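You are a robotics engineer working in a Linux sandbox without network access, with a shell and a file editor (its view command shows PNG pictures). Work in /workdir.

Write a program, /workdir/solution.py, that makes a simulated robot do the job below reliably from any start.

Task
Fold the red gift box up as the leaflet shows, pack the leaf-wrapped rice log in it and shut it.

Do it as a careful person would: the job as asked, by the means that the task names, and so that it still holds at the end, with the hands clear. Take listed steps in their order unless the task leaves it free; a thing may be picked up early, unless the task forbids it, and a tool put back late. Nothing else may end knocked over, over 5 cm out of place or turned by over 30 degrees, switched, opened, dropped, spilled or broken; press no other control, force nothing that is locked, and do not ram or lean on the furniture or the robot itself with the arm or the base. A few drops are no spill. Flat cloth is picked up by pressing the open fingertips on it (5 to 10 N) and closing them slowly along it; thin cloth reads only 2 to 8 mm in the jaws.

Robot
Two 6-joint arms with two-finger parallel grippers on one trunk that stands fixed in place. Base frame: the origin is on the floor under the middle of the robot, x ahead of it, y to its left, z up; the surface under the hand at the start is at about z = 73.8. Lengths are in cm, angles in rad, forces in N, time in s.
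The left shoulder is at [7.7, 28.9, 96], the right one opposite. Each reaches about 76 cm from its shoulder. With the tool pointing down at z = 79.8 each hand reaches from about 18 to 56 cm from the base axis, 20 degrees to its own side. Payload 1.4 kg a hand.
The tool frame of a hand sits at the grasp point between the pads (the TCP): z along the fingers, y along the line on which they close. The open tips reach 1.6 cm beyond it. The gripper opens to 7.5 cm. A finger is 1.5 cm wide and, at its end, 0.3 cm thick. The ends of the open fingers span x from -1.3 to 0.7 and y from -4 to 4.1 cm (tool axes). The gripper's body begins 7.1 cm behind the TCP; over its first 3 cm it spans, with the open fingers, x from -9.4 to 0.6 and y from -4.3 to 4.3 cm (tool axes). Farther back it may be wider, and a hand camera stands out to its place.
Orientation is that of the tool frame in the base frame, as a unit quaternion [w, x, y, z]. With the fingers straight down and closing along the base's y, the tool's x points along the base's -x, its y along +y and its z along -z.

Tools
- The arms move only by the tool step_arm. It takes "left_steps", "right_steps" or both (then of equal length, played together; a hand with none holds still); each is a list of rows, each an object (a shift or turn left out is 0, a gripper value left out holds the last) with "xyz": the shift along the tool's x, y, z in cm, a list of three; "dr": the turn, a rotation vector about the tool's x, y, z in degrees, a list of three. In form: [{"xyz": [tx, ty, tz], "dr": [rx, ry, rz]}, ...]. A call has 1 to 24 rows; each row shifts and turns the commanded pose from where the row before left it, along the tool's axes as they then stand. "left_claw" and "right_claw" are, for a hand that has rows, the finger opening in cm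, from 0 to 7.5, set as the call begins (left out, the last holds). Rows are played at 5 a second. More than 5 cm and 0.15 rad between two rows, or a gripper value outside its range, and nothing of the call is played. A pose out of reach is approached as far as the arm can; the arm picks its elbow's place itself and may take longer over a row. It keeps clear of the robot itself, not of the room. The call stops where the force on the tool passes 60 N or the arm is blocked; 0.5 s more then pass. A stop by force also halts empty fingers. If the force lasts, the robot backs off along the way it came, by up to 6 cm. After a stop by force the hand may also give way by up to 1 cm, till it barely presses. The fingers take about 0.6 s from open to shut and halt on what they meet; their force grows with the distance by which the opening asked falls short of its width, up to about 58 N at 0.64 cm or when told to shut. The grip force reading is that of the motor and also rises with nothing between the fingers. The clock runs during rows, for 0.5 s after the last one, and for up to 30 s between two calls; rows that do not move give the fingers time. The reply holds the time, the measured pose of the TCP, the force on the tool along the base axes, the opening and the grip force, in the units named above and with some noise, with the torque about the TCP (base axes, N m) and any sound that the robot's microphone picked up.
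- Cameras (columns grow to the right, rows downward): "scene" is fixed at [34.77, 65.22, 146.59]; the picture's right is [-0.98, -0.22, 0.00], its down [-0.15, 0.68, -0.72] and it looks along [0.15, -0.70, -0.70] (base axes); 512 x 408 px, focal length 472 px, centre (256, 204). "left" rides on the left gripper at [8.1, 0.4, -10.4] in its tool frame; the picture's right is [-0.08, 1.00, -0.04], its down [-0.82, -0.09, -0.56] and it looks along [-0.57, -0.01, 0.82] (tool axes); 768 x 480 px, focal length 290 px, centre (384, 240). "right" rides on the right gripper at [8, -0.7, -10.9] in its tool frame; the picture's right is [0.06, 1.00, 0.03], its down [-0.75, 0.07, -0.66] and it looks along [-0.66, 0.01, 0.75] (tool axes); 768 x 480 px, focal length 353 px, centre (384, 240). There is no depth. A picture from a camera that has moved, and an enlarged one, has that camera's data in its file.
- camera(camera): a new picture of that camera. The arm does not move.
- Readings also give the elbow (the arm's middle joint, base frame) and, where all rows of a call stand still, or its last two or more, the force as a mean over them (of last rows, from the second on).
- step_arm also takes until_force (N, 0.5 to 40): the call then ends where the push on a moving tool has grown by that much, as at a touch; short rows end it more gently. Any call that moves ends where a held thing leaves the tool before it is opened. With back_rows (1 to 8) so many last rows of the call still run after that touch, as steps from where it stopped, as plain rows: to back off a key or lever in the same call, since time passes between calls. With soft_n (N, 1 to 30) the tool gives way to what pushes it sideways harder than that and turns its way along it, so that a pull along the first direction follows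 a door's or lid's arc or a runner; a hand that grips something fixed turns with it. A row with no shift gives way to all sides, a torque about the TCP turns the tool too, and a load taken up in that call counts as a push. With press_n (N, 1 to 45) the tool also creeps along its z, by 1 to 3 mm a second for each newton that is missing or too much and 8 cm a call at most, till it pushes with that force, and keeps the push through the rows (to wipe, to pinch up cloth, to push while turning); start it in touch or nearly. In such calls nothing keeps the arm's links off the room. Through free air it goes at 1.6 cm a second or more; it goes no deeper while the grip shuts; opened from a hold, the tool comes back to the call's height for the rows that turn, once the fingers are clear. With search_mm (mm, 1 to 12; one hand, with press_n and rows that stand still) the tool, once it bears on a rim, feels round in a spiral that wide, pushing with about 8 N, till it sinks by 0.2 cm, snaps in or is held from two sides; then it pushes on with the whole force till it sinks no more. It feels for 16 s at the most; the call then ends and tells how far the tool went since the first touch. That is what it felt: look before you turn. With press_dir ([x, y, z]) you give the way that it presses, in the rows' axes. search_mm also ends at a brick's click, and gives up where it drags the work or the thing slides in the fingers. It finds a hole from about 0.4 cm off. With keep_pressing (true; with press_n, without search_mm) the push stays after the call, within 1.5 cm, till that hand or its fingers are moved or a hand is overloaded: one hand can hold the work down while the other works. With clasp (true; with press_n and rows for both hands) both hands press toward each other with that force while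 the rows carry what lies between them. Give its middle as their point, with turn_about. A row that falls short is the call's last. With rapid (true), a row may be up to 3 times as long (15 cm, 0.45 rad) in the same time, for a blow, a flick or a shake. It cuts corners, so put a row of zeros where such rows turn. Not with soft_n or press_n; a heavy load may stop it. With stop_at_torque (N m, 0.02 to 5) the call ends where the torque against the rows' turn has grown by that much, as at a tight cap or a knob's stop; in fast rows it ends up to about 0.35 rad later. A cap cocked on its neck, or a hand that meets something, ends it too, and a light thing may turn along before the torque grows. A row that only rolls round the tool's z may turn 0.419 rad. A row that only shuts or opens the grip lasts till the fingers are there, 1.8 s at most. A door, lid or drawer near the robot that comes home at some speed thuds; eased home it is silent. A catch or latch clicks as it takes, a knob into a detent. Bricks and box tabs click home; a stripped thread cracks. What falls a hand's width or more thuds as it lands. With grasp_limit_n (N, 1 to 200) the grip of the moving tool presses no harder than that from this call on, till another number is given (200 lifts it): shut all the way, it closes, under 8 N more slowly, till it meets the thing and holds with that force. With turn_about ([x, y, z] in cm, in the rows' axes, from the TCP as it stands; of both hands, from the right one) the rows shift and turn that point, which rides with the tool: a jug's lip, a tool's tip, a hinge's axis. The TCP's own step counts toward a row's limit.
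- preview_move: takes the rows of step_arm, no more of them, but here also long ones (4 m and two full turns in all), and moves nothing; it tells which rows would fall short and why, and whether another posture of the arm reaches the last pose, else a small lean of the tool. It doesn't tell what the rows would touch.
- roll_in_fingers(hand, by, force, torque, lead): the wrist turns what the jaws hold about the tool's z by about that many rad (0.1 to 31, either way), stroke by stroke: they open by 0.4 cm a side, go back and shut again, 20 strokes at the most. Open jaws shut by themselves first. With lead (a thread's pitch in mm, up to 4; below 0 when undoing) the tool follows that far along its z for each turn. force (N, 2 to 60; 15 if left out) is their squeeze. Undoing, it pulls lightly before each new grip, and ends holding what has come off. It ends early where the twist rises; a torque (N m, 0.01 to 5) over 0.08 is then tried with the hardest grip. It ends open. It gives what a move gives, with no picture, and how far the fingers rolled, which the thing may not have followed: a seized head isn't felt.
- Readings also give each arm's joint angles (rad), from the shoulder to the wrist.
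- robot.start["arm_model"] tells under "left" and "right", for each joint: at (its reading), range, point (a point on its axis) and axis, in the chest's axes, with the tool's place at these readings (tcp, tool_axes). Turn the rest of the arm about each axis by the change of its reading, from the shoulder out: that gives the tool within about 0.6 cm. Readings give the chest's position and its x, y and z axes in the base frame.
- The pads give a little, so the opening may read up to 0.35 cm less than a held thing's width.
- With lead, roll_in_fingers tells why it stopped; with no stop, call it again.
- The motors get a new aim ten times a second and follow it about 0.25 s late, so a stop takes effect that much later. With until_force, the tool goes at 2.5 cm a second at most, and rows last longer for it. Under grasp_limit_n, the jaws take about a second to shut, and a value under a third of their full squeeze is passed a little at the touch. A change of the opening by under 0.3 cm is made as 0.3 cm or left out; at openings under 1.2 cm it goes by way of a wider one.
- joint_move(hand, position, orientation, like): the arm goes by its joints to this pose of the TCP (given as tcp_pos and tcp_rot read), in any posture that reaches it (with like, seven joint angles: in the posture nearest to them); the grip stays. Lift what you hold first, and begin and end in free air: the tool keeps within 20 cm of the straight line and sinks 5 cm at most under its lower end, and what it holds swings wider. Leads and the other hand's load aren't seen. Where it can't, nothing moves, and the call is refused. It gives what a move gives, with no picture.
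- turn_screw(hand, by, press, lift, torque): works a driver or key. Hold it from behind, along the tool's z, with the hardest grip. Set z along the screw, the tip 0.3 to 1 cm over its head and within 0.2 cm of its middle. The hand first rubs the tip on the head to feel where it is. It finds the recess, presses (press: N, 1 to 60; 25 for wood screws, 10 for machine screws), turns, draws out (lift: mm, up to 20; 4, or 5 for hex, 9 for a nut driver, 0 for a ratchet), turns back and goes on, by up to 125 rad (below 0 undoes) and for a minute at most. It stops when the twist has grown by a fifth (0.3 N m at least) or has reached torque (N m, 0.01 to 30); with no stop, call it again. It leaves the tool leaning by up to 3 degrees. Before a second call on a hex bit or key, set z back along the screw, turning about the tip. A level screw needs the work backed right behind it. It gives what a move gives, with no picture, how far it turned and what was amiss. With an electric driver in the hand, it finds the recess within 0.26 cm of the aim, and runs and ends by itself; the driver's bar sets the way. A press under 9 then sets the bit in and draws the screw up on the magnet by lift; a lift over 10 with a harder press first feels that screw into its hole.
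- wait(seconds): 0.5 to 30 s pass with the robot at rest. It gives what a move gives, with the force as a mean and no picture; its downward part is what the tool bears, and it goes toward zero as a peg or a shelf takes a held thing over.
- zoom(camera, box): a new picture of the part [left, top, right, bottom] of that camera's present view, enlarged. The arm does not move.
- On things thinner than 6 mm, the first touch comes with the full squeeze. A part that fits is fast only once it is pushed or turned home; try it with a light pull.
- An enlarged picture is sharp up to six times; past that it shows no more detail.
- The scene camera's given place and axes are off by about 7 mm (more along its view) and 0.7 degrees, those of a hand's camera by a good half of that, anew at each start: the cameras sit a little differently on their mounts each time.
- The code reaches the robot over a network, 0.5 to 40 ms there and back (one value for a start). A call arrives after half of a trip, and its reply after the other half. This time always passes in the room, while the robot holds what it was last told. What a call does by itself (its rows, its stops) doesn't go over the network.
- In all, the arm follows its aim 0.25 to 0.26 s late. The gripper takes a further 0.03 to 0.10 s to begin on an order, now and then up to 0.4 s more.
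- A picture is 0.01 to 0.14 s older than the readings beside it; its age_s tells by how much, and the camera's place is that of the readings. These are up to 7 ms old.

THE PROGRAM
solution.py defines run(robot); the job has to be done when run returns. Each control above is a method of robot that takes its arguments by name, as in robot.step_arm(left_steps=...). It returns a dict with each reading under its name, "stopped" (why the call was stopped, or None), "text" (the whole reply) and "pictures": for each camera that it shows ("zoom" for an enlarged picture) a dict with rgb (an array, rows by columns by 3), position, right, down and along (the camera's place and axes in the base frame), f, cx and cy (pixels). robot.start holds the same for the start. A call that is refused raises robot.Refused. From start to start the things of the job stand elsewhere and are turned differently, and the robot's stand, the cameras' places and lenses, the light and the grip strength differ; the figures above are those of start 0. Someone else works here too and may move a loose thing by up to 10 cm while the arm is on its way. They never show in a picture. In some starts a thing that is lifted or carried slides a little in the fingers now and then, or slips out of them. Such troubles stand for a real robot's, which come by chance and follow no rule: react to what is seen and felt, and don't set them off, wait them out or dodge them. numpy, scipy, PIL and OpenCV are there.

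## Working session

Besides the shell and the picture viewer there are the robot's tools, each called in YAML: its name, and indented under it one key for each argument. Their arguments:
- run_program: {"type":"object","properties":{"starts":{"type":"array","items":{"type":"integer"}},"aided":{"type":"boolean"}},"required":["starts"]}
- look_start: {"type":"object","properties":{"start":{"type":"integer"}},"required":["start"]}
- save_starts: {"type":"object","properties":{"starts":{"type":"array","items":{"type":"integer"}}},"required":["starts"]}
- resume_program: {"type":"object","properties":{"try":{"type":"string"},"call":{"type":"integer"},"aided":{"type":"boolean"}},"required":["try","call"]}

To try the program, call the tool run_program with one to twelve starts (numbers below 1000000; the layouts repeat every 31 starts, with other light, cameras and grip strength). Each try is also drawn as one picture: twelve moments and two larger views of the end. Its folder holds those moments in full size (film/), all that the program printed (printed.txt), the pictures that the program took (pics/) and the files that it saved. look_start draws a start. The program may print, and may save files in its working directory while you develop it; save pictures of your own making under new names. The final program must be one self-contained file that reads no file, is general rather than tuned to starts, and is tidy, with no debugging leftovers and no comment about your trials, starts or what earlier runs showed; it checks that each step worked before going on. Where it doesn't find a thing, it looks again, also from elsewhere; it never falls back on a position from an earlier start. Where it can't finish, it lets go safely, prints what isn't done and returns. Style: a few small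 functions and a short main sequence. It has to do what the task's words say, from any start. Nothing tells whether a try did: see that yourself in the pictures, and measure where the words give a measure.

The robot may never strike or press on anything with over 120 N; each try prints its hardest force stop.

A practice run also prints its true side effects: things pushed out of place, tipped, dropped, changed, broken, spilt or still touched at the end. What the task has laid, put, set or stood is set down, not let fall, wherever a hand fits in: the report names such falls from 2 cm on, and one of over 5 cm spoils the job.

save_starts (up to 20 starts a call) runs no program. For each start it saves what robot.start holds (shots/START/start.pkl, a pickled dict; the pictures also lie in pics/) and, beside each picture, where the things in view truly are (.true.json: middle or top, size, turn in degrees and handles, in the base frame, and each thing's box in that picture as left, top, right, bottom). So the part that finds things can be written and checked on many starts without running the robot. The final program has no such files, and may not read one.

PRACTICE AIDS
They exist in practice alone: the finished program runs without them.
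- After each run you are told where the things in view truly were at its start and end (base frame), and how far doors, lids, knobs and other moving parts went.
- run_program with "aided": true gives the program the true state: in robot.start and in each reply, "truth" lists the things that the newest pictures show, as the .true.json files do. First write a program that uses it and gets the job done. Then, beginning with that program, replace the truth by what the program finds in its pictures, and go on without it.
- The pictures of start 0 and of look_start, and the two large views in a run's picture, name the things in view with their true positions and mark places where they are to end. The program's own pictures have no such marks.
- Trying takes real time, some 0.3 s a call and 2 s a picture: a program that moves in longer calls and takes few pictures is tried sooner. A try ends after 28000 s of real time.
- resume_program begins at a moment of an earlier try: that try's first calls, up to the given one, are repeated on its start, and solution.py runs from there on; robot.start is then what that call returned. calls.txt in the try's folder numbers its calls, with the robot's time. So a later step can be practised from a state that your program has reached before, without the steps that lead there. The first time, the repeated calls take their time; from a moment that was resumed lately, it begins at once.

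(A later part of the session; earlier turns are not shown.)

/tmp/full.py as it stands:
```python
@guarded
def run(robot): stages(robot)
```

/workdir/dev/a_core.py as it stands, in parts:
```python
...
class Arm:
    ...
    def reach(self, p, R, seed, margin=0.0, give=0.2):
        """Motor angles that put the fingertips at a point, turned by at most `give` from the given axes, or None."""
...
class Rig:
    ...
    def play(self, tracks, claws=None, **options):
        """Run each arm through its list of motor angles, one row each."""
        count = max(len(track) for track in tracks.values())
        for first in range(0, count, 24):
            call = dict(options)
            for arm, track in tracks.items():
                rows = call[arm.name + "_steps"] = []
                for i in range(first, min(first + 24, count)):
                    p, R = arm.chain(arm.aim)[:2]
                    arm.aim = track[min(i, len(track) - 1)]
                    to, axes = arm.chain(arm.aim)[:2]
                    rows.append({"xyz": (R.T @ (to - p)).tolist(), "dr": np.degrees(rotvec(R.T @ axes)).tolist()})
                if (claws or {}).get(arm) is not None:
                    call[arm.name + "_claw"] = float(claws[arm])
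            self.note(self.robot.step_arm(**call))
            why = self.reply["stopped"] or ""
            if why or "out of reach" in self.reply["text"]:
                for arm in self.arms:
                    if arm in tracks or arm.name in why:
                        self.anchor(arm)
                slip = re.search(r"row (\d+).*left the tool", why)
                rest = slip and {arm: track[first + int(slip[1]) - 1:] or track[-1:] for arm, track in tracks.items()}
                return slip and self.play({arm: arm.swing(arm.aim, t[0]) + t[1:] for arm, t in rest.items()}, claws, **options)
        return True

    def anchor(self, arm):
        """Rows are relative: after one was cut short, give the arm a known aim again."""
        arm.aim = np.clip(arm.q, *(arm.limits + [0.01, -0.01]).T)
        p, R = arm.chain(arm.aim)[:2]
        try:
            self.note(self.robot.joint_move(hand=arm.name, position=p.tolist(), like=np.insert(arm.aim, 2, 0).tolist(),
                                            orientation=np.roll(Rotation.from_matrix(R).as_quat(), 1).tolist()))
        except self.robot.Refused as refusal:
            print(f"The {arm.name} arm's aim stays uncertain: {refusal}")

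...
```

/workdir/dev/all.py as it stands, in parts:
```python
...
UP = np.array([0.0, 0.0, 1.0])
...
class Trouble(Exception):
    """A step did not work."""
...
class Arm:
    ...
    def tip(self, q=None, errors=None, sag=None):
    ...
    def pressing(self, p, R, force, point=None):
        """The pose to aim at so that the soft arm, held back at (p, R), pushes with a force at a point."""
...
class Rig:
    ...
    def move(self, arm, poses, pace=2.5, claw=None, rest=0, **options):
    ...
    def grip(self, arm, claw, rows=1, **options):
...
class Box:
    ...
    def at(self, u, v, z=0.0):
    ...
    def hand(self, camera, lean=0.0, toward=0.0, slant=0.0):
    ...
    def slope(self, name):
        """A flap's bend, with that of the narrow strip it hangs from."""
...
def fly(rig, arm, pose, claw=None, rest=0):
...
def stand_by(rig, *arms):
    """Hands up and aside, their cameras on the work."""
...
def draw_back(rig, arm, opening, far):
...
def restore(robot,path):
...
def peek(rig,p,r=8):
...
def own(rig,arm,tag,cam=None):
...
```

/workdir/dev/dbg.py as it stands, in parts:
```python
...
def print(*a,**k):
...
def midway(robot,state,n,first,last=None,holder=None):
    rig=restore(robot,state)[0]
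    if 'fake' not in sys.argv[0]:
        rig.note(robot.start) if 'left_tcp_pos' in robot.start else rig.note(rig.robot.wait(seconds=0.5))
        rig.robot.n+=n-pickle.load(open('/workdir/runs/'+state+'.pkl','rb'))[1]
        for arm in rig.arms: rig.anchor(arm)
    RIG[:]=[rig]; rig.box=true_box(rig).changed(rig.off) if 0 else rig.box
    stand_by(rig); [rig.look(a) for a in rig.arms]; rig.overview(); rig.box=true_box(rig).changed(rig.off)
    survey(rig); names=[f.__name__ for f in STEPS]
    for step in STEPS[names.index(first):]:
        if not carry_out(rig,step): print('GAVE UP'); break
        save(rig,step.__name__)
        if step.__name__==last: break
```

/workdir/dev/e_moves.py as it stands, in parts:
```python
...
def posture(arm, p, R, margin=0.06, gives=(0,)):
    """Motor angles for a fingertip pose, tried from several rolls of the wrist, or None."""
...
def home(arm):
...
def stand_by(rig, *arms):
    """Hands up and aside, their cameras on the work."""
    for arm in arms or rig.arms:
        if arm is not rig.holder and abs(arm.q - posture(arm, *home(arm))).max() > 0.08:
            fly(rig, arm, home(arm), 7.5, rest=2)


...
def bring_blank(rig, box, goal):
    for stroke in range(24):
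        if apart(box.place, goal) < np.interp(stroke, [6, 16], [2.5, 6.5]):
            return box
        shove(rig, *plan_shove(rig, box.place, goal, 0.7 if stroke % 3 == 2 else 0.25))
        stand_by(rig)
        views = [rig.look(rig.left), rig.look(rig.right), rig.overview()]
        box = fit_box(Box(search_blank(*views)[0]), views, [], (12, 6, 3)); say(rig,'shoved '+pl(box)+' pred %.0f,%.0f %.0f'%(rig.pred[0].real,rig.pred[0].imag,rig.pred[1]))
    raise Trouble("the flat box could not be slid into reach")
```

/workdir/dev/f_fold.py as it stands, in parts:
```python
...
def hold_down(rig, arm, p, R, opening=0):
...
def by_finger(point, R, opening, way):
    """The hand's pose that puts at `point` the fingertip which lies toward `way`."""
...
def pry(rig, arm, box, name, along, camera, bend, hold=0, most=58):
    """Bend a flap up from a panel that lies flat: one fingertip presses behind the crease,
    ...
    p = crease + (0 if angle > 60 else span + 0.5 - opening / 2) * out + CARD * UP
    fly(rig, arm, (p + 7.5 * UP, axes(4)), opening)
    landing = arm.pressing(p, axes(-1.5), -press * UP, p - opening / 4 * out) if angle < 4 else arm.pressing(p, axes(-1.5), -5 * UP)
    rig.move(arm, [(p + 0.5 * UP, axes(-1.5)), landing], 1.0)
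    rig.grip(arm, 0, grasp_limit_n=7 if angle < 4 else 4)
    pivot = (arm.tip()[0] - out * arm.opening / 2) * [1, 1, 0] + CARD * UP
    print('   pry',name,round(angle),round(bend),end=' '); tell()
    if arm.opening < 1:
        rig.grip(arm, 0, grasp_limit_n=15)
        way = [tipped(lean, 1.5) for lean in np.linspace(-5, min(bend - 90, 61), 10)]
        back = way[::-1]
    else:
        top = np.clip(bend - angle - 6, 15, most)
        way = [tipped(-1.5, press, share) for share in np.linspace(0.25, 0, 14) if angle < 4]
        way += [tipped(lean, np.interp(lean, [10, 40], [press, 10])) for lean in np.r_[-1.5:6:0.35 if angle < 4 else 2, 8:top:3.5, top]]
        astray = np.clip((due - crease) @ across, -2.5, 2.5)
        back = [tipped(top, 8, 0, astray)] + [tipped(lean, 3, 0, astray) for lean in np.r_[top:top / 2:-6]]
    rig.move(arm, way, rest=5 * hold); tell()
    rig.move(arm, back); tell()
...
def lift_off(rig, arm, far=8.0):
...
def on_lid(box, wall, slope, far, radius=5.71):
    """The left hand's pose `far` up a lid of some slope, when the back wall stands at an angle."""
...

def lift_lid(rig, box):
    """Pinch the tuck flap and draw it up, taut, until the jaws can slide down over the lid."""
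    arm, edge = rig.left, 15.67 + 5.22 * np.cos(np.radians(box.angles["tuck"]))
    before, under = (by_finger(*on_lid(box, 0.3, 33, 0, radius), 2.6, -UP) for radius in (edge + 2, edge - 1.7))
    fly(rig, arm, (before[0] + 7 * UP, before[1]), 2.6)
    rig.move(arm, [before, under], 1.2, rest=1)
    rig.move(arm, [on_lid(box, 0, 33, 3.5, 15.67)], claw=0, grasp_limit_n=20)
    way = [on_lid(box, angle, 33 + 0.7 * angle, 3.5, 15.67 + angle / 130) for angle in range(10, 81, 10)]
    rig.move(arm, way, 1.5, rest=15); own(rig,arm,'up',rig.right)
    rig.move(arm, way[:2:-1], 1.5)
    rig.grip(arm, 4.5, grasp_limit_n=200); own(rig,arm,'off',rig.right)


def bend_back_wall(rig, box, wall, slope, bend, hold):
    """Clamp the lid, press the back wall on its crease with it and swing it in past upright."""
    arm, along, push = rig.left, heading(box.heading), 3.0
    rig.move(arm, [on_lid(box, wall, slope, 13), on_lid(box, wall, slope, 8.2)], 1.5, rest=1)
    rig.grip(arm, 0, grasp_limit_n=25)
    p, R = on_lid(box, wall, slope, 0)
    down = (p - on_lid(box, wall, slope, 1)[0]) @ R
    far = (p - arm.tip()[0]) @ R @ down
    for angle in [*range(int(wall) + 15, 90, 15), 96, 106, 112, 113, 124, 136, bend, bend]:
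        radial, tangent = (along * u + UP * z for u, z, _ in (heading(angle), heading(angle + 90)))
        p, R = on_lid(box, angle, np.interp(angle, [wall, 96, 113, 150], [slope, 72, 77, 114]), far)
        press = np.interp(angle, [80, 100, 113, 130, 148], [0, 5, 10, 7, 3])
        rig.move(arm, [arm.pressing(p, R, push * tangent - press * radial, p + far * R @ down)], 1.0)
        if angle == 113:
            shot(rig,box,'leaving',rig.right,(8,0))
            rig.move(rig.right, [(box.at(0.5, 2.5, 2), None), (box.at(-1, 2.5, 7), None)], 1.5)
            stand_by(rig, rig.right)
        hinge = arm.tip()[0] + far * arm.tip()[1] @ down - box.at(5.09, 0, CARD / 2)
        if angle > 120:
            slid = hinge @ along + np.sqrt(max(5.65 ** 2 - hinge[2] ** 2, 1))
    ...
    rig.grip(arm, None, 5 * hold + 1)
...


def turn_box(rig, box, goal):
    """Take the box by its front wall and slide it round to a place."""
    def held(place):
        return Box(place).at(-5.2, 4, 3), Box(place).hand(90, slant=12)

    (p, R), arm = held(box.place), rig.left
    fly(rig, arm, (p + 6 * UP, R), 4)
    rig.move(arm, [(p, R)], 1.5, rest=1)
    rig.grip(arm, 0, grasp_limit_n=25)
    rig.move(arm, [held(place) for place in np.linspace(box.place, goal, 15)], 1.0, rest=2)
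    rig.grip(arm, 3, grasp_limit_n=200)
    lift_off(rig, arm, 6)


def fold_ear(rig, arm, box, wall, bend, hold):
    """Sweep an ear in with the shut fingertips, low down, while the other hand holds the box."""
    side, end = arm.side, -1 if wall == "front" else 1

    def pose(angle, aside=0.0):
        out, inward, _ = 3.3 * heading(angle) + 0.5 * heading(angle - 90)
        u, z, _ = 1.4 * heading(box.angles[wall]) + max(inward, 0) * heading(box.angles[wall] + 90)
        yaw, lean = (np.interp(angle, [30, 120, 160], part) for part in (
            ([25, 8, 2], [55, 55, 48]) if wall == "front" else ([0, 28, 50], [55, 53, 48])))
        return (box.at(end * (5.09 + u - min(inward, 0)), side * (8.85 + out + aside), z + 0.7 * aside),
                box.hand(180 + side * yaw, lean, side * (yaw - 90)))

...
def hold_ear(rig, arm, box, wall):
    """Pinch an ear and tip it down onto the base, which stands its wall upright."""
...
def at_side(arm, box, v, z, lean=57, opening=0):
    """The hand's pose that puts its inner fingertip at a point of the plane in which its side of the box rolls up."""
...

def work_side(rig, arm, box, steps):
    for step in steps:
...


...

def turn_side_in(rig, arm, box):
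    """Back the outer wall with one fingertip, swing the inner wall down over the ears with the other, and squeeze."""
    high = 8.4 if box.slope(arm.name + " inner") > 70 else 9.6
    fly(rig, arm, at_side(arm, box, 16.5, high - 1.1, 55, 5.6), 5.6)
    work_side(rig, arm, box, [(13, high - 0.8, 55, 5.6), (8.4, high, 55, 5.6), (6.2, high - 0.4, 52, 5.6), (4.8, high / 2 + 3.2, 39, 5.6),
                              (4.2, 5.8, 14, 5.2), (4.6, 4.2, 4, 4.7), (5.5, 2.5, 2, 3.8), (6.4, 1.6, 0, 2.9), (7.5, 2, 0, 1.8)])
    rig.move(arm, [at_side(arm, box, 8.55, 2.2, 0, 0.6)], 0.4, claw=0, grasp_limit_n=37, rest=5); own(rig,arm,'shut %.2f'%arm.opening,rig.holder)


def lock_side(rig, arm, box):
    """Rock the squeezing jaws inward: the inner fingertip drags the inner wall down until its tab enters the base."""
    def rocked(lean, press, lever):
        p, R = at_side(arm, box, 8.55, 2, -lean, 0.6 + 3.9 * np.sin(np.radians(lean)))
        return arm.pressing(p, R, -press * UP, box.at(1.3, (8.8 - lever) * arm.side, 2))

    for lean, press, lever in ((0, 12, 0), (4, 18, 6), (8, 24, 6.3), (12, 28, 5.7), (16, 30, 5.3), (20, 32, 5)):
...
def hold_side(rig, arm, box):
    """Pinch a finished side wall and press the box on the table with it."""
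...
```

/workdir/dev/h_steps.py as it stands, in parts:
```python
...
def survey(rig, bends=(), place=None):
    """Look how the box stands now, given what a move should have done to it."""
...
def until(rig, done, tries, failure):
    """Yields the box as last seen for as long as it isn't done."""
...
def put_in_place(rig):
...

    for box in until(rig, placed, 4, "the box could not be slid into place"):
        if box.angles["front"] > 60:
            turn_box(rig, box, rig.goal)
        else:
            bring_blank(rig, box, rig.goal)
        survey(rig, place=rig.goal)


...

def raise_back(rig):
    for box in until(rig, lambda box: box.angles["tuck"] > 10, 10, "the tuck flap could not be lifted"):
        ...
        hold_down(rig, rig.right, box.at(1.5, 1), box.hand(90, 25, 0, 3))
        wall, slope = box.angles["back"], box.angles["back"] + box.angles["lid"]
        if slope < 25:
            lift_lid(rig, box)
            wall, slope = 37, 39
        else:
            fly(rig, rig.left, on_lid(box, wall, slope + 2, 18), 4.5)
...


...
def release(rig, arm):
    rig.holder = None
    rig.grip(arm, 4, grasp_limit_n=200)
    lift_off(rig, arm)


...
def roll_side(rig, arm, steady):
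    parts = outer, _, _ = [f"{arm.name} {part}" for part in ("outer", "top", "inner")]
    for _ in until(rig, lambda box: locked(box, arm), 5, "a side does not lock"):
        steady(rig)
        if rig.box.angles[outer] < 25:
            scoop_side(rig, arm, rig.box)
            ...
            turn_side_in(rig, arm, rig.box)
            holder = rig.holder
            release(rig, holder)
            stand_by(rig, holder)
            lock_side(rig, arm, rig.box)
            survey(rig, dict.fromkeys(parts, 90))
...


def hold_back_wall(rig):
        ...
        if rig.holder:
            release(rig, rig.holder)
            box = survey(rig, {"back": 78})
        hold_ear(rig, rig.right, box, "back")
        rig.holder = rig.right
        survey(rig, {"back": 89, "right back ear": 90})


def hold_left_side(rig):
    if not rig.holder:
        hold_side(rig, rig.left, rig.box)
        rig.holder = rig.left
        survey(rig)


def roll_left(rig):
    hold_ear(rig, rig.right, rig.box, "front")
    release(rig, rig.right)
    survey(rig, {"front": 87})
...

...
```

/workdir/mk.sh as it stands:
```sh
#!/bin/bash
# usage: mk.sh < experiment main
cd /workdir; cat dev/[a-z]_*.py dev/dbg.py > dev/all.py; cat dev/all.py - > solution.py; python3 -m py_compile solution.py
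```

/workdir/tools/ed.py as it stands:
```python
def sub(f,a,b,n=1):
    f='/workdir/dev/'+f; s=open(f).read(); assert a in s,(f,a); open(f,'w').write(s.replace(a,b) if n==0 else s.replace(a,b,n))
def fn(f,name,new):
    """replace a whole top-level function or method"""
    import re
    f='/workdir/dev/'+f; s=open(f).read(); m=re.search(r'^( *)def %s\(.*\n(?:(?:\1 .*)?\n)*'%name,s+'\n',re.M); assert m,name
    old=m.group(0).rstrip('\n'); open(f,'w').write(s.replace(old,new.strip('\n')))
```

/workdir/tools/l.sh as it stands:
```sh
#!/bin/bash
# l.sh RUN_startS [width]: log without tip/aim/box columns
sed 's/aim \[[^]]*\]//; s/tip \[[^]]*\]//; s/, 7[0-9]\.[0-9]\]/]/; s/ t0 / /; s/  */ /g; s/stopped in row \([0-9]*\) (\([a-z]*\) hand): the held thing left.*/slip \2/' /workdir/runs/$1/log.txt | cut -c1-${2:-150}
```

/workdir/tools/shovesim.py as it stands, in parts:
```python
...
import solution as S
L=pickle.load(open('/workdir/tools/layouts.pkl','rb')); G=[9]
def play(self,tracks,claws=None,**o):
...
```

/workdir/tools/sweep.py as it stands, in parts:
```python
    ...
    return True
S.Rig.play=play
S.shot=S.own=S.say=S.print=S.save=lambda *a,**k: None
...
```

```bash
cd /workdir && cat > /tmp/e.py <<'E'
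import sys; sys.path.insert(0,'/workdir/tools')
from ed import *
fn('f_fold.py','lift_lid','''
def lift_lid(rig, box):
    """Pinch the tuck flap and draw it up, taut, so that the lid stays off the table."""
    arm, edge = rig.left, 15.67 + 5.22 * np.cos(np.radians(box.angles["tuck"]))
    before, under = (by_finger(*on_lid(box, 0.3, 33, 0, radius), 6, -UP) for radius in (edge + 4, edge - 1.7))
    fly(rig, arm, (before[0] + 5 * UP, before[1]), 6)
    rig.move(arm, [before, under], 1.2, rest=1)
    rig.move(arm, [on_lid(box, 0, 33, 3.5, 15.67)], 0.5, claw=0, grasp_limit_n=20)
    way = [on_lid(box, angle, 33 + 0.7 * angle, 3.5, 15.67 + angle / 130) for angle in range(10, 81, 10)]
    rig.move(arm, way, 1.5, rest=15); own(rig,arm,'up',rig.right)
    rig.move(arm, way[:2:-1], 1.5)
    draw_back(rig, arm, 4.5, 5)
''')
sub('f_fold.py','''def bend_back_wall(rig, box, wall, slope, bend, hold):''','''def bend_back_wall(rig, box, bend, hold):''')
sub('f_fold.py','''    rig.move(arm, [on_lid(box, wall, slope, 13), on_lid(box, wall, slope, 8.2)], 1.5, rest=1)
''','''    wall, slope = box.angles["back"], box.angles["back"] + box.angles["lid"]
    fly(rig, arm, on_lid(box, wall, slope + box.angles["tuck"] / 3.5, 18), 7.5)
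    rig.move(arm, [on_lid(box, wall, slope + box.angles["tuck"] / 3.5, 13)], 1.5)
    rig.move(arm, [on_lid(box, wall, slope, 12), on_lid(box, wall, slope, 8.2)], 1.2, claw=4.5, rest=1)
''')
sub('f_fold.py','''            stand_by(rig, rig.right)
        hinge''','''            rig.holder = None
            stand_by(rig, rig.right)
        hinge''')
fn('h_steps.py','raise_back','''
def hold_base(rig):
    if not rig.holder:
        put_in_place(rig)
        hold_down(rig, rig.right, rig.box.at(1.5, 1), rig.box.hand(90, 25, 0, 3))
        rig.holder = rig.right
    return rig.box


def raise_back(rig):
    for box in until(rig, lambda box: box.angles["back"] + box.angles["lid"] > 24, 12, "the lid could not be lifted"):
        if box.angles["tuck"] > 10:
            lift_lid(rig, hold_base(rig))
            survey(rig, {"back": 36, "lid": 3, "tuck": 18})
        else:
            release(rig)
            pry(rig, rig.left, box, "tuck", 2, 90, 60, most=42)
            survey(rig, {"tuck": box.angles["tuck"] + 12})
    for _ in until(rig, lambda box: box.angles["back"] > 74, 3, "the back wall does not stay up"):
        bend_back_wall(rig, hold_base(rig), 148, 4)
        survey(rig, {"back": 82, "lid": -20, "tuck": 12})
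''')
fn('h_steps.py','release','''
def release(rig):
    """Take the holding hand off the box."""
    arm, rig.holder = rig.holder, None
    if arm:
        rig.grip(arm, 4, grasp_limit_n=200)
        lift_off(rig, arm)
        stand_by(rig, arm)
''')
sub('h_steps.py','''            holder = rig.holder
            release(rig, holder)
            stand_by(rig, holder)
''','''            release(rig)
''')
sub('h_steps.py','release(rig, rig.holder)','release(rig)')
sub('h_steps.py','''        hold_ear(rig, rig.right, box, "back")
        rig.holder = rig.right
''','''        hold_ear(rig, rig.right, box, "back")
''')
sub('h_steps.py','''        hold_side(rig, rig.left, rig.box)
        rig.holder = rig.left
''','''        hold_side(rig, rig.left, rig.box)
''')
sub('h_steps.py','release(rig, rig.right)','release(rig)')
sub('f_fold.py','''    rig.grip(arm, 0, grasp_limit_n=15)
    rig.move(arm, [pose(last)''','''    rig.grip(arm, 0, grasp_limit_n=15)
    rig.holder = arm
    rig.move(arm, [pose(last)''')
sub('f_fold.py','''    rig.grip(arm, 0, grasp_limit_n=15)
    rig.move(arm, [arm.pressing(p, R, -4 * UP)])''','''    rig.grip(arm, 0, grasp_limit_n=15)
    rig.holder = arm
    rig.move(arm, [arm.pressing(p, R, -4 * UP)])''')
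sub('h_steps.py','parts = outer, _, _ =','parts = outer, _, inner =')
sub('h_steps.py','if rig.box.angles[outer] < 25:','if rig.box.angles[outer] + min(rig.box.slope(inner), 80) / 4 < 38:')
fn('f_fold.py','work_side','@@')
sub('f_fold.py','@@\n\n\n','')
fn('f_fold.py','turn_side_in','''
def turn_side_in(rig, arm, box):
    """Back the outer wall with one fingertip, swing the inner wall down over the ears with the other, and squeeze."""
    high = 8.4 if box.slope(arm.name + " inner") > 60 else 9.6
    fly(rig, arm, at_side(arm, box, 21, 7.5, 55, 5.6), 5.6)
    for step in [(19, 6.5, 55, 5.6), (15.5, 6.8, 55, 5.6), (12.5, high - 1, 55, 5.6), (8.4, high, 55, 5.6), (6.2, high - 0.4, 52, 5.6),
                 (4.8, high / 2 + 3.2, 39, 5.6), (4.2, 5.8, 14, 5.2), (4.6, 4.2, 4, 4.7), (5.5, 2.5, 2, 3.8), (6.4, 1.6, 0, 2.9), (7.5, 2, 0, 1.8)]:
        p, R = at_side(arm, box, *step)
        rig.move(arm, [(p, R)], 1.0, claw=step[3], grasp_limit_n=200); own(rig,arm,'%.1f %.1f'%(step[0],arm.tip()[0][2]-p[2]),rig.holder)
        if arm.tip()[0][2] > p[2] + 1.7:
            raise Trouble("an inner wall does not fold over")
    rig.move(arm, [at_side(arm, box, 8.55, 2.2, 0, 0.6)], 0.4, claw=0, grasp_limit_n=37, rest=5); own(rig,arm,'shut %.2f'%arm.opening,rig.holder)
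    if arm.opening < 0.4:
        raise Trouble("an inner wall is not between the jaws")
''')
E
python3 /tmp/e.py && cat > /tmp/main.py <<'E'
def scoop2(rig,arm,box,lean,slant,press):
    def pose(v,z):
        R=box.hand(180,np.interp(z,[1,7],[lean,57]),-90*arm.side,np.interp(z,[1,7],[slant,32]))
        return box.at(1.3,arm.side*v,z),R
    edge = 15.27 + 5.53 * np.cos(np.radians(box.slope(arm.name + " inner")))
    fly(rig, arm, pose(edge + 1.2, 5), 0)
    for v,z in [(edge + 1.2, 0.1), (edge - 1.8, 0),(edge-2,1.2), (edge - 2, 2.5), (18, 5)]:
        p,R=pose(v,z)
        rig.move(arm,[arm.pressing(p,R,-press*UP) if z<0.5 and press else (p,R)],1.0)
        peek(rig,box.at(0,arm.side*18,0),9); own(rig,arm,'%.1f %.1f %s'%(v,z,arm.tip()[0]-p))
    rig.move(arm,[pose(20,10)],1.5)
    survey(rig,{'right outer':10,'right inner':15})
@guarded
def run(robot):
    rig=restore(robot,'088_start0/roll_left')[0]; RIG[:]=[rig]
    put_in_place(rig); hold_left_side(rig)
    scoop2(rig,rig.right,rig.box,57,14,0)
    scoop2(rig,rig.right,rig.box,57,6,4)
    scoop2(rig,rig.right,rig.box,48,10,4)
E
./mk.sh < /tmp/main.py
```

```text
(no output)
```

resume_program:
  try: "088_start0"
  call: 539
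  aided: true

```text
start 0: the program ran to its end; ended at 1030 s after 82 calls; force stops 1, the hardest at 80 N; side effects: gift box left side is still touched; gift box left inner is still touched; picture: runs/089_start0/film.png
truly, at the start (base frame, cm): red gift box middle [42.1, 5.6, 73.9], turned -86.0 degrees; leaf-wrapped rice log middle [56.2, -11.8, 76.0], turned -72.0 degrees; red gift box inside top [42.5, 5.6, 74.0], turned -86.0 degrees; red gift box left front ear middle [33.7, 16.1, 73.9], turned to -0.0 degrees (shut 90.0, open 0.0); red gift box front wall middle [34.2, 5.1, 73.9], turned to -0.0 degrees (shut 90.0, open 0.0); red gift box right inner wall middle [43.2, -12.4, 73.9], turned to -0.0 degrees (shut 90.0, open 0.0); red gift box right wall top middle [43.1, -9.4, 73.9], turned to -0.0 degrees (shut 90.0, open 0.0); red gift box left outer wall middle [41.4, 17.5, 73.9], turned to -0.0 degrees (shut 90.0, open 0.0); red gift box right front ear middle [35.1, -5.9, 73.9], turned to -0.0 degrees (shut 90.0, open 0.0); red gift box left wall top middle [41.2, 20.6, 73.9], turned to -0.0 degrees (shut 90.0, open 0.0); red gift box right outer wall middle [42.9, -6.3, 73.9], turned to -0.0 degrees (shut 90.0, open 0.0); red gift box left inner wall middle [41.0, 23.6, 73.9], turned to -0.0 degrees (shut 90.0, open 0.0); red gift box left back ear middle [49.2, 17.1, 73.9], turned to -0.0 degrees (shut 90.0, open 0.0); red gift box back wall middle [50.1, 6.1, 73.9], turned to -0.0 degrees (shut 90.0, open 0.0); red gift box right back ear middle [50.6, -5.0, 73.9], turned to -0.0 degrees (shut 90.0, open 0.0); filter chamber middle [44.2, -40.7, 76.5], turned -90.0 degrees
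truly, at the end (base frame, cm): red gift box middle [43.2, 3.7, 73.9], turned -89.0 degrees; leaf-wrapped rice log middle [62.5, -19.5, 76.0], turned -50.0 degrees; red gift box inside top [43.6, 3.7, 74.0], turned -89.0 degrees; red gift box left front ear middle [40.2, 12.6, 76.5], turned to 89.9 degrees (shut 90.0, open 0.0); red gift box left inner wall middle [43.1, 12.3, 76.7], turned to 83.6 degrees (shut 90.0, open 0.0); red gift box left outer wall middle [43.1, 12.8, 76.7], turned to 90.4 degrees (shut 90.0, open 0.0); red gift box left wall top middle [43.1, 12.5, 79.5], turned to 96.8 degrees (shut 90.0, open 0.0); red gift box left back ear middle [46.1, 12.6, 76.6], turned to 90.0 degrees (shut 90.0, open 0.0); red gift box front wall middle [38.1, 3.7, 76.7], turned to 90.0 degrees (shut 90.0, open 0.0); red gift box back wall middle [48.4, 3.8, 76.7], turned to 88.1 degrees (shut 90.0, open 0.0); red gift box left lid wing middle [50.5, 14.2, 84.2], turned to 0.3 degrees (shut 90.0, open 0.0); red gift box lid middle [50.6, 3.8, 84.1], turned to -23.3 degrees (shut 90.0, open 0.0); red gift box right front ear middle [40.4, -5.2, 76.5], turned to 88.9 degrees (shut 90.0, open 0.0); red gift box right back ear middle [46.3, -5.5, 76.6], turned to 80.1 degrees (shut 90.0, open 0.0); red gift box tuck flap middle [53.4, 3.8, 91.0], turned to 9.2 degrees (shut 90.0, open 0.0); red gift box right outer wall middle [43.3, -8.2, 74.1], turned to 4.8 degrees (shut 90.0, open 0.0)
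truly, parts that move: red gift box left front ear turns from 90 (shut) to 0 (open) degrees: -0 at the start, -22.6 to 172 on the way, 89.9 at the end; red gift box front wall turns from 90 (shut) to 0 (open) degrees: -0 at the start, -0 to 147.4 on the way, 90 at the end; red gift box right inner wall turns from 90 (shut) to 0 (open) degrees: -0 at the start, -0 to 40.7 on the way, 16.5 at the end; red gift box right wall top turns from 90 (shut) to 0 (open) degrees: -0 at the start, -4 to 10.1 on the way, -0.2 at the end; red gift box left outer wall turns from 90 (shut) to 0 (open) degrees: -0 at the start, -0.2 to 90.6 on the way, 90.4 at the end; red gift box right front ear turns from 90 (shut) to 0 (open) degrees: -0 at the start, -22.6 to 172 on the way, 88.9 at the end; red gift box left wall top turns from 90 (shut) to 0 (open) degrees: -0 at the start, -0.3 to 109.9 on the way, 96.8 at the end; red gift box right outer wall turns from 90 (shut) to 0 (open) degrees: -0 at the start, -0.9 to 23.9 on the way, 4.8 at the end
```

```bash
cd /workdir && tools/l.sh 089_start0 130 | tail -22; p=runs/089_start0/pics; ls $p | grep png | tr '\n' ' '
```

```text
#550 survey [41.5 3.2] 1 {} box [43.1, 2.9] 0 F=90 B=88? lid=-23? tuck=9 eFL=90 eFR=89 eBL=89 eBR=80? oL=90 tL=97 iL=83 iR=16
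#558 survey [41.4 3.2] 0 {} box [43.0, 2.9] 0 eBL=90 tL=96 iL=84
#562 21.8 0.1 [1.6 0.37 1.66] F [-7. 3. 3.] box [42.9, 2.9] 0 
#565 18.8 0.0 [ 2.59 -0.9 1.48] F [ 1. -6. -1.] box [43.3, 3.7] 1 tL=97 iL=83 iR=13
#568 18.6 1.2 [1.49 0.24 1.62] F [ 1. -1. -2.] box [43.2, 3.8] 1 iL=84 iR=17
#571 18.6 2.5 [1.27 0.44 1.83] F [ 4. -1. -3.] box [43.2, 3.8] 1 
#574 18.0 5.0 [0.98 0.48 1.85] F [ 6. -0. -7.] box [43.2, 3.8] 1 
#579 survey [41.6 3.9] 1 {} box [43.2, 3.8] 1 
#583 21.8 0.1 [ 1.14 -0.04 0.04] F [-5. -1. 5.] box [43.2, 3.8] 1 
#586 18.8 0.0 [ 1. -0.15 0.27] F [ 4. -4. -1.] box [43.2, 3.8] 1 iR=18
#589 18.6 1.2 [1.38 0.18 1.68] F [-2. 0. -0.] box [43.2, 3.8] 1 oR=9 tR=4 iR=23
#592 18.6 2.5 [1.35 0.18 1.64] F [ 3. -0. -3.] box [43.2, 3.8] 1 oR=13 tR=5 iR=24
#595 18.0 5.0 [1.19 0.2 1.68] F [ 4. -2. -2.] box [43.2, 3.8] 1 oR=23 tR=6 iR=27
#600 survey [41.5 4.1] 1 {} box [43.2, 3.8] 1 oR=4 iR=16?
#604 21.8 0.1 [ 0.78 -0.03 0.14] F [-0. -2. 1.] box [43.2, 3.8] 1 
#607 18.8 0.0 [ 0.88 -0.15 0.31] F [ 1. -1. -1.] box [43.2, 3.7] 1 oR=6 iR=17
#610 18.6 1.2 [1.58 0.26 1.95] F [ 2. 1. -4.] box [43.2, 3.7] 1 oR=14 tR=3 iR=22
#613 18.6 2.5 [1.45 0.35 1.76] F [ 7. -0. -4.] box [43.2, 3.7] 1 oR=16 tR=4 iR=24
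#616 18.0 5.0 [1.22 0.17 1.47] F [ 4. -1. -2.] box [43.2, 3.7] 1 oR=24 tR=6 iR=26
#621 survey [41.5 4.2] 1 {} box [43.2, 3.7] 1 oR=5 iR=16?
603_left.png 604_right.png 605_zoom.png 611_left.png 612_right.png 613_zoom.png 616_zoom.png 617_right.png 619_zoom.png 620_right.png 622_zoom.png 623_right.png 625_zoom.png 626_right.png 628_zoom.png 629_right.png 632_left.png 633_right.png 634_zoom.png 638_zoom.png 639_right.png 641_zoom.png 642_right.png 644_zoom.png 645_right.png 647_zoom.png 648_right.png 650_zoom.png 651_right.png 654_left.png 655_right.png 656_zoom.png 659_zoom.png 660_right.png 662_zoom.png 663_right.png 665_zoom.png 666_right.png 668_zoom.png 669_right.png 671_zoom.png 672_right.png 675_left.png 676_right.png 677_zoom.png 
```

```bash
cd /workdir && cat > /tmp/e.py <<'E'
import sys; sys.path.insert(0,'/workdir/tools')
from ed import *
sub('a_core.py','''                    if arm in tracks or arm.name in why:
                        self.anchor(arm)
''','''                    self.anchor(arm, arm.q if arm in tracks else arm.aim)
''')
sub('a_core.py','''    def anchor(self, arm):
        """Rows are relative: after one was cut short, give the arm a known aim again."""
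        arm.aim = np.clip(arm.q,''','''    def anchor(self, arm, q):
        """Rows are relative and may be cut short: give the arm a known aim again."""
        arm.aim = np.clip(q,''')
sub('e_moves.py','''            fly(rig, arm, home(arm), 7.5, rest=2)
''','''            fly(rig, arm, home(arm), 7.5, rest=1)
            if abs(arm.q-arm.aim).max()>0.02: print('   DESYNC?',arm.name,arm.q-arm.aim)
            rig.anchor(arm, arm.aim)
''')
sub('dbg.py','rig.anchor(arm)','rig.anchor(arm,arm.q)')
fn('f_fold.py','turn_box','''
def turn_box(rig, box, goal):
    """Take the box by its front wall, with the grip that gets farthest, and slide it toward a place. Returns the place reached."""
    places = np.linspace(box.place, goal, 15)

    def reachable(arm, camera):
        way = [(at.at(-5.2, 4 * arm.side, 3), at.hand(camera * arm.side, slant=12)) for at in map(Box, places)]
        q = posture(arm, way[0][0] + 6 * UP, way[0][1], 0.0, (0, 0.2))
        for count, pose in enumerate(way):
            q = None if q is None else arm.reach(*pose, q)
            if q is None:
                return arm, way[:count]
        return arm, way

    arm, way = max((reachable(arm, camera) for camera in (90, -90) for arm in rig.arms), key=lambda found: len(found[1]))
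    if len(way) < 2:
        raise Trouble("the box is out of reach")
    fly(rig, arm, (way[0][0] + 6 * UP, way[0][1]), 4)
    rig.move(arm, way[:1], 1.5, rest=1)
    rig.grip(arm, 0, grasp_limit_n=25)
    rig.move(arm, way, 1.0, rest=2)
    rig.grip(arm, 3, grasp_limit_n=200)
    lift_off(rig, arm, 6)
    return places[len(way) - 1]
''')
sub('h_steps.py','''        if box.angles["front"] > 60:
            turn_box(rig, box, rig.goal)
        else:
            bring_blank(rig, box, rig.goal)
        survey(rig, place=rig.goal)
''','''        survey(rig, place=(turn_box if box.angles["front"] > 60 else bring_blank)(rig, box, rig.goal))
''')
sub('e_moves.py','''[2.5, 6.5]):
            return box
''','''[2.5, 6.5]):
            return box.place
''')
E
python3 /tmp/e.py && sed -i 's/^S.Rig.play=play/S.Rig.play=play; S.Rig.anchor=lambda *a:None/' tools/fake.py && cat tools/sweep.py
```

```text
"""reachability of the steps over box places and arm errors"""
import os; os.environ['OMP_NUM_THREADS']=os.environ['OPENBLAS_NUM_THREADS']='1'
import sys,time,numpy as np,traceback,collections,itertools
A=sys.argv[1:]; sys.path.insert(0,'/workdir'); sys.argv=['fake']
import solution as S
G={}
def play(self,tracks,claws=None,**o):
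    for arm,t in tracks.items():
        arm.aim=arm.q=t[-1]
        e=arm.errors; arm.errors=0*e
        b=np.concatenate([arm.bulk(q) for q in t[::2]+t[-1:]]); arm.errors=e
        g=(np.hypot(np.maximum(b[:,0]-17,0),np.maximum(b[:,2]-12,0))+np.minimum(0,np.maximum(b[:,0]-17,b[:,2]-12))-b[:,3]).min()
        n=[f.name for f in traceback.extract_stack() if f.name not in('move','track','fly','play','travel','grip')][-1]
        if g<2: G[n]=min(G.get(n,9),round(g,1))
        if (claws or {}).get(arm) is not None: arm.opening=claws[arm] if claws[arm] or o.get('grasp_limit_n') not in (4,7) else 4.5
    return True
S.Rig.play=play
S.shot=S.own=S.say=S.print=S.save=lambda *a,**k: None
def survey(rig,*a,**k): S.expect(rig,*a,**k); S.stand_by(rig); return rig.box
S.survey=survey
def travel(rig,arm,goal,claw=None,rest=0): rig.play({arm:[goal]},{arm:claw})
S.travel=travel
def one(job):
    G.clear(); place,seed=job; rng=np.random.default_rng(seed)
    rig=S.restore(None,'075_start7/lay_ready')[0]
    for a in rig.arms: a.errors[:6]=rng.normal(size=6)*np.radians([1,1,1,2,2,2]); a.errors[6:9]=rng.normal(size=3)*0.8
    rig.box=S.Box((place[0],place[1],np.radians(place[2])))
    if place[2]>45: steps=S.raise_front,S.raise_back
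    else:
        rig.box.angles.update(front=86,back=70,lid=-8,tuck=15); steps=S.lift_sides,S.fold_ears,S.roll_left,S.roll_right,S.fold_flaps,S.shut
    try:
        for st in steps: st(rig)
        if place[2]>45: S.turn_box(rig,rig.box,S.vec(43,3,0))
    except S.Trouble as e: return [f.name for f in traceback.extract_tb(e.__traceback__) if f.name not in('move','track','fly')][-1]
    return tuple(G.items())
if __name__=='__main__':
    import multiprocessing as mp
    P=eval(A[0]); n=int(A[1]) if len(A)>1 else 8; pool=mp.Pool(2)
    for p in P:
        R=pool.map(one,[(p,s) for s in range(n)]); g=collections.defaultdict(list)
        for r in R:
            if isinstance(r,tuple): [g[k].append(float(v)) for k,v in r]
        print(p,dict(collections.Counter(r for r in R if isinstance(r,str))),{k:(min(v),max(v)) for k,v in g.items()},flush=True)
```

```bash
cd /workdir && ./mk.sh < /tmp/full.py && sed -i 's/^S.Rig.play=play/S.Rig.play=play; S.Rig.anchor=lambda *a:None/; s/    if place\[2\]>45: steps=/    rig.goal=rig.box.place\n    if place[2]>45: steps=/; s/not in (4,7) else 4.5/not in (4,7,37) else 0.6 if o["grasp_limit_n"]==37 else 4.5/' tools/sweep.py && time python3 tools/sweep.py "[(41,6,94),(43,8,97),(47,6,94),(48,4,90),(42,3,0),(46,3,0)]" 6
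```

```text
(41, 6, 94) {} {'pry': (1.1, 1.1)}
(43, 8, 97) {} {'pry': (1.7, 1.7)}
(47, 6, 94) {} {}
(48, 4, 90) {} {}
(42, 3, 0) {} {'fold_ear': (1.3, 1.9), 'lock_side': (0.4, 1.5)}
(46, 3, 0) {} {}
real	0m24.057s
user	0m45.673s
sys	0m0.266s
```

run_program:
  starts: [2,13,17,21,0,7,19,27,1,3]
  aided: true

```text
start 2: the program ran to its end; ended at 1913 s after 1131 calls; force stops 0; side effects: none; picture: runs/090_start2/film.png
truly, at the start (base frame, cm): red gift box middle [48.2, 11.6, 73.5], turned -83.0 degrees; leaf-wrapped rice log middle [67.4, -9.9, 75.6], turned -75.0 degrees; red gift box inside top [48.6, 11.7, 73.6], turned -83.0 degrees; glass with sweet milk middle [45.0, -51.0, 77.3], turned -45.0 degrees; red gift box left front ear middle [39.1, 21.6, 73.5], turned to -0.0 degrees (shut 90.0, open 0.0); red gift box front wall middle [40.4, 10.6, 73.5], turned to -0.0 degrees (shut 90.0, open 0.0); red gift box left outer wall middle [46.7, 23.5, 73.5], turned to 0.0 degrees (shut 90.0, open 0.0); red gift box left wall top middle [46.3, 26.5, 73.5], turned to -0.0 degrees (shut 90.0, open 0.0); red gift box left inner wall middle [46.0, 29.5, 73.5], turned to -0.0 degrees (shut 90.0, open 0.0); filter chamber middle [54.0, -43.1, 76.0], turned -113.0 degrees; red gift box left back ear middle [54.6, 23.6, 73.5], turned to -0.0 degrees (shut 90.0, open 0.0); red gift box right front ear middle [41.9, -0.3, 73.5], turned to -0.0 degrees (shut 90.0, open 0.0); red gift box back wall middle [56.1, 12.6, 73.5], turned to -0.0 degrees (shut 90.0, open 0.0); filter plate middle [61.7, -47.9, 74.4], turned -72.0 degrees; red gift box right outer wall middle [49.7, -0.2, 73.5], turned to -0.0 degrees (shut 90.0, open 0.0);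 coffee serving tray middle [57.4, -66.9, 74.5], turned -119.0 degrees
truly, at the end (base frame, cm): red gift box left wall top middle [41.4, 12.0, 79.2], turned to 93.4 degrees (shut 90.0, open 0.0); red gift box left outer wall middle [41.4, 12.3, 76.4], turned to 89.5 degrees (shut 90.0, open 0.0); red gift box left lid wing middle [41.3, 11.2, 76.9], turned to 94.9 degrees (shut 90.0, open 0.0); red gift box left inner wall middle [41.4, 11.7, 76.4], turned to 85.9 degrees (shut 90.0, open 0.0); red gift box right wall top middle [41.2, -5.7, 79.2], turned to 95.5 degrees (shut 90.0, open 0.0); red gift box right outer wall middle [41.2, -5.9, 76.4], turned to 89.6 degrees (shut 90.0, open 0.0); red gift box right lid wing middle [41.2, -4.9, 76.9], turned to 95.3 degrees (shut 90.0, open 0.0); red gift box right inner wall middle [41.2, -5.4, 76.4], turned to 83.7 degrees (shut 90.0, open 0.0); red gift box lid middle [41.3, 3.2, 79.0], turned to 91.1 degrees (shut 90.0, open 0.0); red gift box front wall middle [36.1, 3.2, 76.3], turned to 89.1 degrees (shut 90.0, open 0.0); red gift box tuck flap middle [36.3, 3.2, 76.3], turned to 88.5 degrees (shut 90.0, open 0.0); red gift box back wall middle [46.3, 3.1, 76.4], turned to 91.3 degrees (shut 90.0, open 0.0); glass with sweet milk middle [45.0, -51.0, 77.3], turned -45.0 degrees; filter chamber middle [54.0, -43.1, 76.0], turned -113.0 degrees
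truly, parts that move: red gift box left front ear turns from 90 (shut) to 0 (open) degrees: -0 at the start, -21.4 to 172 on the way, 89.4 at the end; red gift box front wall turns from 90 (shut) to 0 (open) degrees: -0 at the start, -0 to 147 on the way, 89.1 at the end; red gift box left outer wall turns from 90 (shut) to 0 (open) degrees: 0 at the start, -1.2 to 90.5 on the way, 89.5 at the end; red gift box left wall top turns from 90 (shut) to 0 (open) degrees: -0 at the start, -0.3 to 102.3 on the way, 93.4 at the end; red gift box left inner wall turns from 90 (shut) to 0 (open) degrees: -0 at the start, -0.2 to 106.1 on the way, 85.9 at the end; red gift box left back ear turns from 90 (shut) to 0 (open) degrees: -0 at the start, -9.6 to 162.1 on the way, 89.5 at the end; red gift box right front ear turns from 90 (shut) to 0 (open) degrees: -0 at the start, -21.4 to 172 on the way, 89.4 at the end; red gift box back wall turns from 90 (shut) to 0 (open) degrees: -0 at the start, -0 to 145.2 on the way, 91.3 at the end

start 13: the program ran to its end; ended at 1233 s after 716 calls; force stops 0; side effects: none; picture: runs/090_start13/film.png
truly, at the start (base frame, cm): red gift box middle [49.3, 11.5, 74.8], turned -6.0 degrees; leaf-wrapped rice log middle [55.3, -7.7, 76.9], turned 57.0 degrees; red gift box inside top [49.4, 11.9, 74.9], turned -6.0 degrees; red gift box left inner wall middle [31.4, 13.4, 74.8], turned to -0.0 degrees (shut 90.0, open 0.0); red gift box left wall top middle [34.4, 13.1, 74.8], turned to -0.0 degrees (shut 90.0, open 0.0); red gift box left outer wall middle [37.5, 12.8, 74.8], turned to -0.0 degrees (shut 90.0, open 0.0); glass with sweet milk middle [46.5, -48.1, 78.6], turned -106.0 degrees; red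 gift box left back ear middle [39.2, 20.4, 74.8], turned to -0.0 degrees (shut 90.0, open 0.0); filter chamber middle [45.0, -33.2, 77.2], turned -102.0 degrees; red gift box left front ear middle [37.5, 4.9, 74.8], turned to -0.0 degrees (shut 90.0, open 0.0); red gift box left lid wing middle [40.7, 28.4, 74.8], turned to -0.0 degrees (shut 90.0, open 0.0); red gift box back wall middle [50.2, 19.4, 74.8], turned to -0.0 degrees (shut 90.0, open 0.0); red gift box front wall middle [48.5, 3.6, 74.8], turned to -0.0 degrees (shut 90.0, open 0.0); red gift box lid middle [51.0, 27.2, 74.8], turned to -0.0 degrees (shut 90.0, open 0.0); red gift box tuck flap middle [51.8, 34.7, 74.8], turned to 0.0 degrees (shut 90.0, open 0.0); filter plate middle [63.3, -44.1, 75.7], turned -106.0 degrees
truly, at the end (base frame, cm): red gift box left wall top middle [40.6, 14.0, 80.5], turned to 94.4 degrees (shut 90.0, open 0.0); red gift box left lid wing middle [40.5, 13.4, 78.2], turned to 90.9 degrees (shut 90.0, open 0.0); red gift box left outer wall middle [40.6, 14.3, 77.7], turned to 89.6 degrees (shut 90.0, open 0.0); red gift box left inner wall middle [40.6, 13.7, 77.7], turned to 84.9 degrees (shut 90.0, open 0.0); filter chamber middle [45.0, -33.2, 77.2], turned -102.0 degrees; red gift box right wall top middle [40.3, -3.7, 80.5], turned to 95.3 degrees (shut 90.0, open 0.0); red gift box lid middle [40.4, 5.2, 80.3], turned to 91.2 degrees (shut 90.0, open 0.0); red gift box front wall middle [35.3, 5.2, 77.6], turned to 89.2 degrees (shut 90.0, open 0.0); red gift box tuck flap middle [35.5, 5.2, 77.5], turned to 88.3 degrees (shut 90.0, open 0.0); red gift box right outer wall middle [40.3, -3.9, 77.7], turned to 89.6 degrees (shut 90.0, open 0.0); red gift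 box right lid wing middle [40.3, -2.9, 78.2], turned to 94.7 degrees (shut 90.0, open 0.0); red gift box right inner wall middle [40.3, -3.4, 77.7], turned to 83.9 degrees (shut 90.0, open 0.0); red gift box back wall middle [45.5, 5.1, 77.7], turned to 91.2 degrees (shut 90.0, open 0.0); glass with sweet milk middle [46.5, -48.1, 78.6], turned -106.0 degrees
truly, parts that move: red gift box left inner wall turns from 90 (shut) to 0 (open) degrees: -0 at the start, -0.1 to 103.4 on the way, 84.9 at the end; red gift box left wall top turns from 90 (shut) to 0 (open) degrees: -0 at the start, -1.4 to 102.2 on the way, 94.4 at the end; red gift box left outer wall turns from 90 (shut) to 0 (open) degrees: -0 at the start, -0.1 to 90.7 on the way, 89.6 at the end; red gift box left back ear turns from 90 (shut) to 0 (open) degrees: -0 at the start, -6.2 to 171.1 on the way, 89.6 at the end; red gift box left front ear turns from 90 (shut) to 0 (open) degrees: -0 at the start, -19.3 to 172 on the way, 89.6 at the end; red gift box left lid wing turns from 90 (shut) to 0 (open) degrees: -0 at the start, -0 to 157.6 on the way, 90.9 at the end; red gift box back wall turns from 90 (shut) to 0 (open) degrees: -0 at the start, -0.5 to 144.1 on the way, 91.2 at the end; red gift box front wall turns from 90 (shut) to 0 (open) degrees: -0 at the start, -0 to 146.3 on the way, 89.2 at the end

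start 17: the program ran to its end; ended at 1578 s after 960 calls; force stops 0; side effects: none; picture: runs/090_start17/film.png
truly, at the start (base frame, cm): red gift box middle [36.3, 6.3, 73.7], turned -95.0 degrees; leaf-wrapped rice log middle [46.0, -20.4, 75.8], turned 148.0 degrees; red gift box inside top [36.7, 6.3, 73.8], turned -95.0 degrees; glass with sweet milk middle [36.7, -56.3, 77.4], turned -68.0 degrees; filter chamber middle [34.2, -47.5, 76.0], turned -64.0 degrees; red gift box left front ear middle [29.6, 18.1, 73.7], turned to -0.0 degrees (shut 90.0, open 0.0); red gift box left outer wall middle [37.4, 18.2, 73.7], turned to -0.0 degrees (shut 90.0, open 0.0); red gift box front wall middle [28.4, 7.1, 73.7], turned to -0.0 degrees (shut 90.0, open 0.0); red gift box left wall top middle [37.7, 21.3, 73.7], turned to -0.0 degrees (shut 90.0, open 0.0); filter plate middle [52.6, -49.0, 74.5], turned -102.0 degrees; red gift box left inner wall middle [38.0, 24.3, 73.7], turned to -0.0 degrees (shut 90.0, open 0.0); red gift box left back ear middle [45.1, 16.6, 73.7], turned to -0.0 degrees (shut 90.0, open 0.0); red gift box back wall middle [44.2, 5.6, 73.7], turned to -0.0 degrees (shut 90.0, open 0.0); coffee serving tray middle [48.0, -70.7, 74.6], turned -95.0 degrees; red gift box right front ear middle [27.5, -4.0, 73.7], turned to -0.0 degrees (shut 90.0, open 0.0); red gift box right outer wall middle [35.2, -5.6, 73.7], turned to -0.0 degrees (shut 90.0, open 0.0)
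truly, at the end (base frame, cm): red gift box left wall top middle [42.1, 10.5, 79.3], turned to 94.3 degrees (shut 90.0, open 0.0); red gift box left outer wall middle [42.1, 10.7, 76.5], turned to 89.5 degrees (shut 90.0, open 0.0); red gift box left lid wing middle [42.2, 9.6, 77.0], turned to 96.4 degrees (shut 90.0, open 0.0); red gift box left inner wall middle [42.1, 10.2, 76.5], turned to 85.0 degrees (shut 90.0, open 0.0); red gift box right wall top middle [43.7, -7.2, 79.3], turned to 95.5 degrees (shut 90.0, open 0.0); red gift box right outer wall middle [43.7, -7.4, 76.5], turned to 89.6 degrees (shut 90.0, open 0.0); red gift box right lid wing middle [43.6, -6.3, 77.0], turned to 96.5 degrees (shut 90.0, open 0.0); filter chamber middle [34.2, -47.5, 76.0], turned -64.0 degrees; red gift box right inner wall middle [43.7, -6.9, 76.5], turned to 83.8 degrees (shut 90.0, open 0.0); red gift box lid middle [42.9, 1.7, 79.1], turned to 91.1 degrees (shut 90.0, open 0.0); red gift box front wall middle [37.8, 1.2, 76.5], turned to 89.1 degrees (shut 90.0, open 0.0); red gift box tuck flap middle [38.0, 1.2, 76.4], turned to 88.5 degrees (shut 90.0, open 0.0); red gift box back wall middle [47.9, 2.1, 76.5], turned to 91.3 degrees (shut 90.0, open 0.0); glass with sweet milk middle [36.7, -56.3, 77.4], turned -68.0 degrees; filter plate middle [52.6, -49.0, 74.5], turned -102.0 degrees
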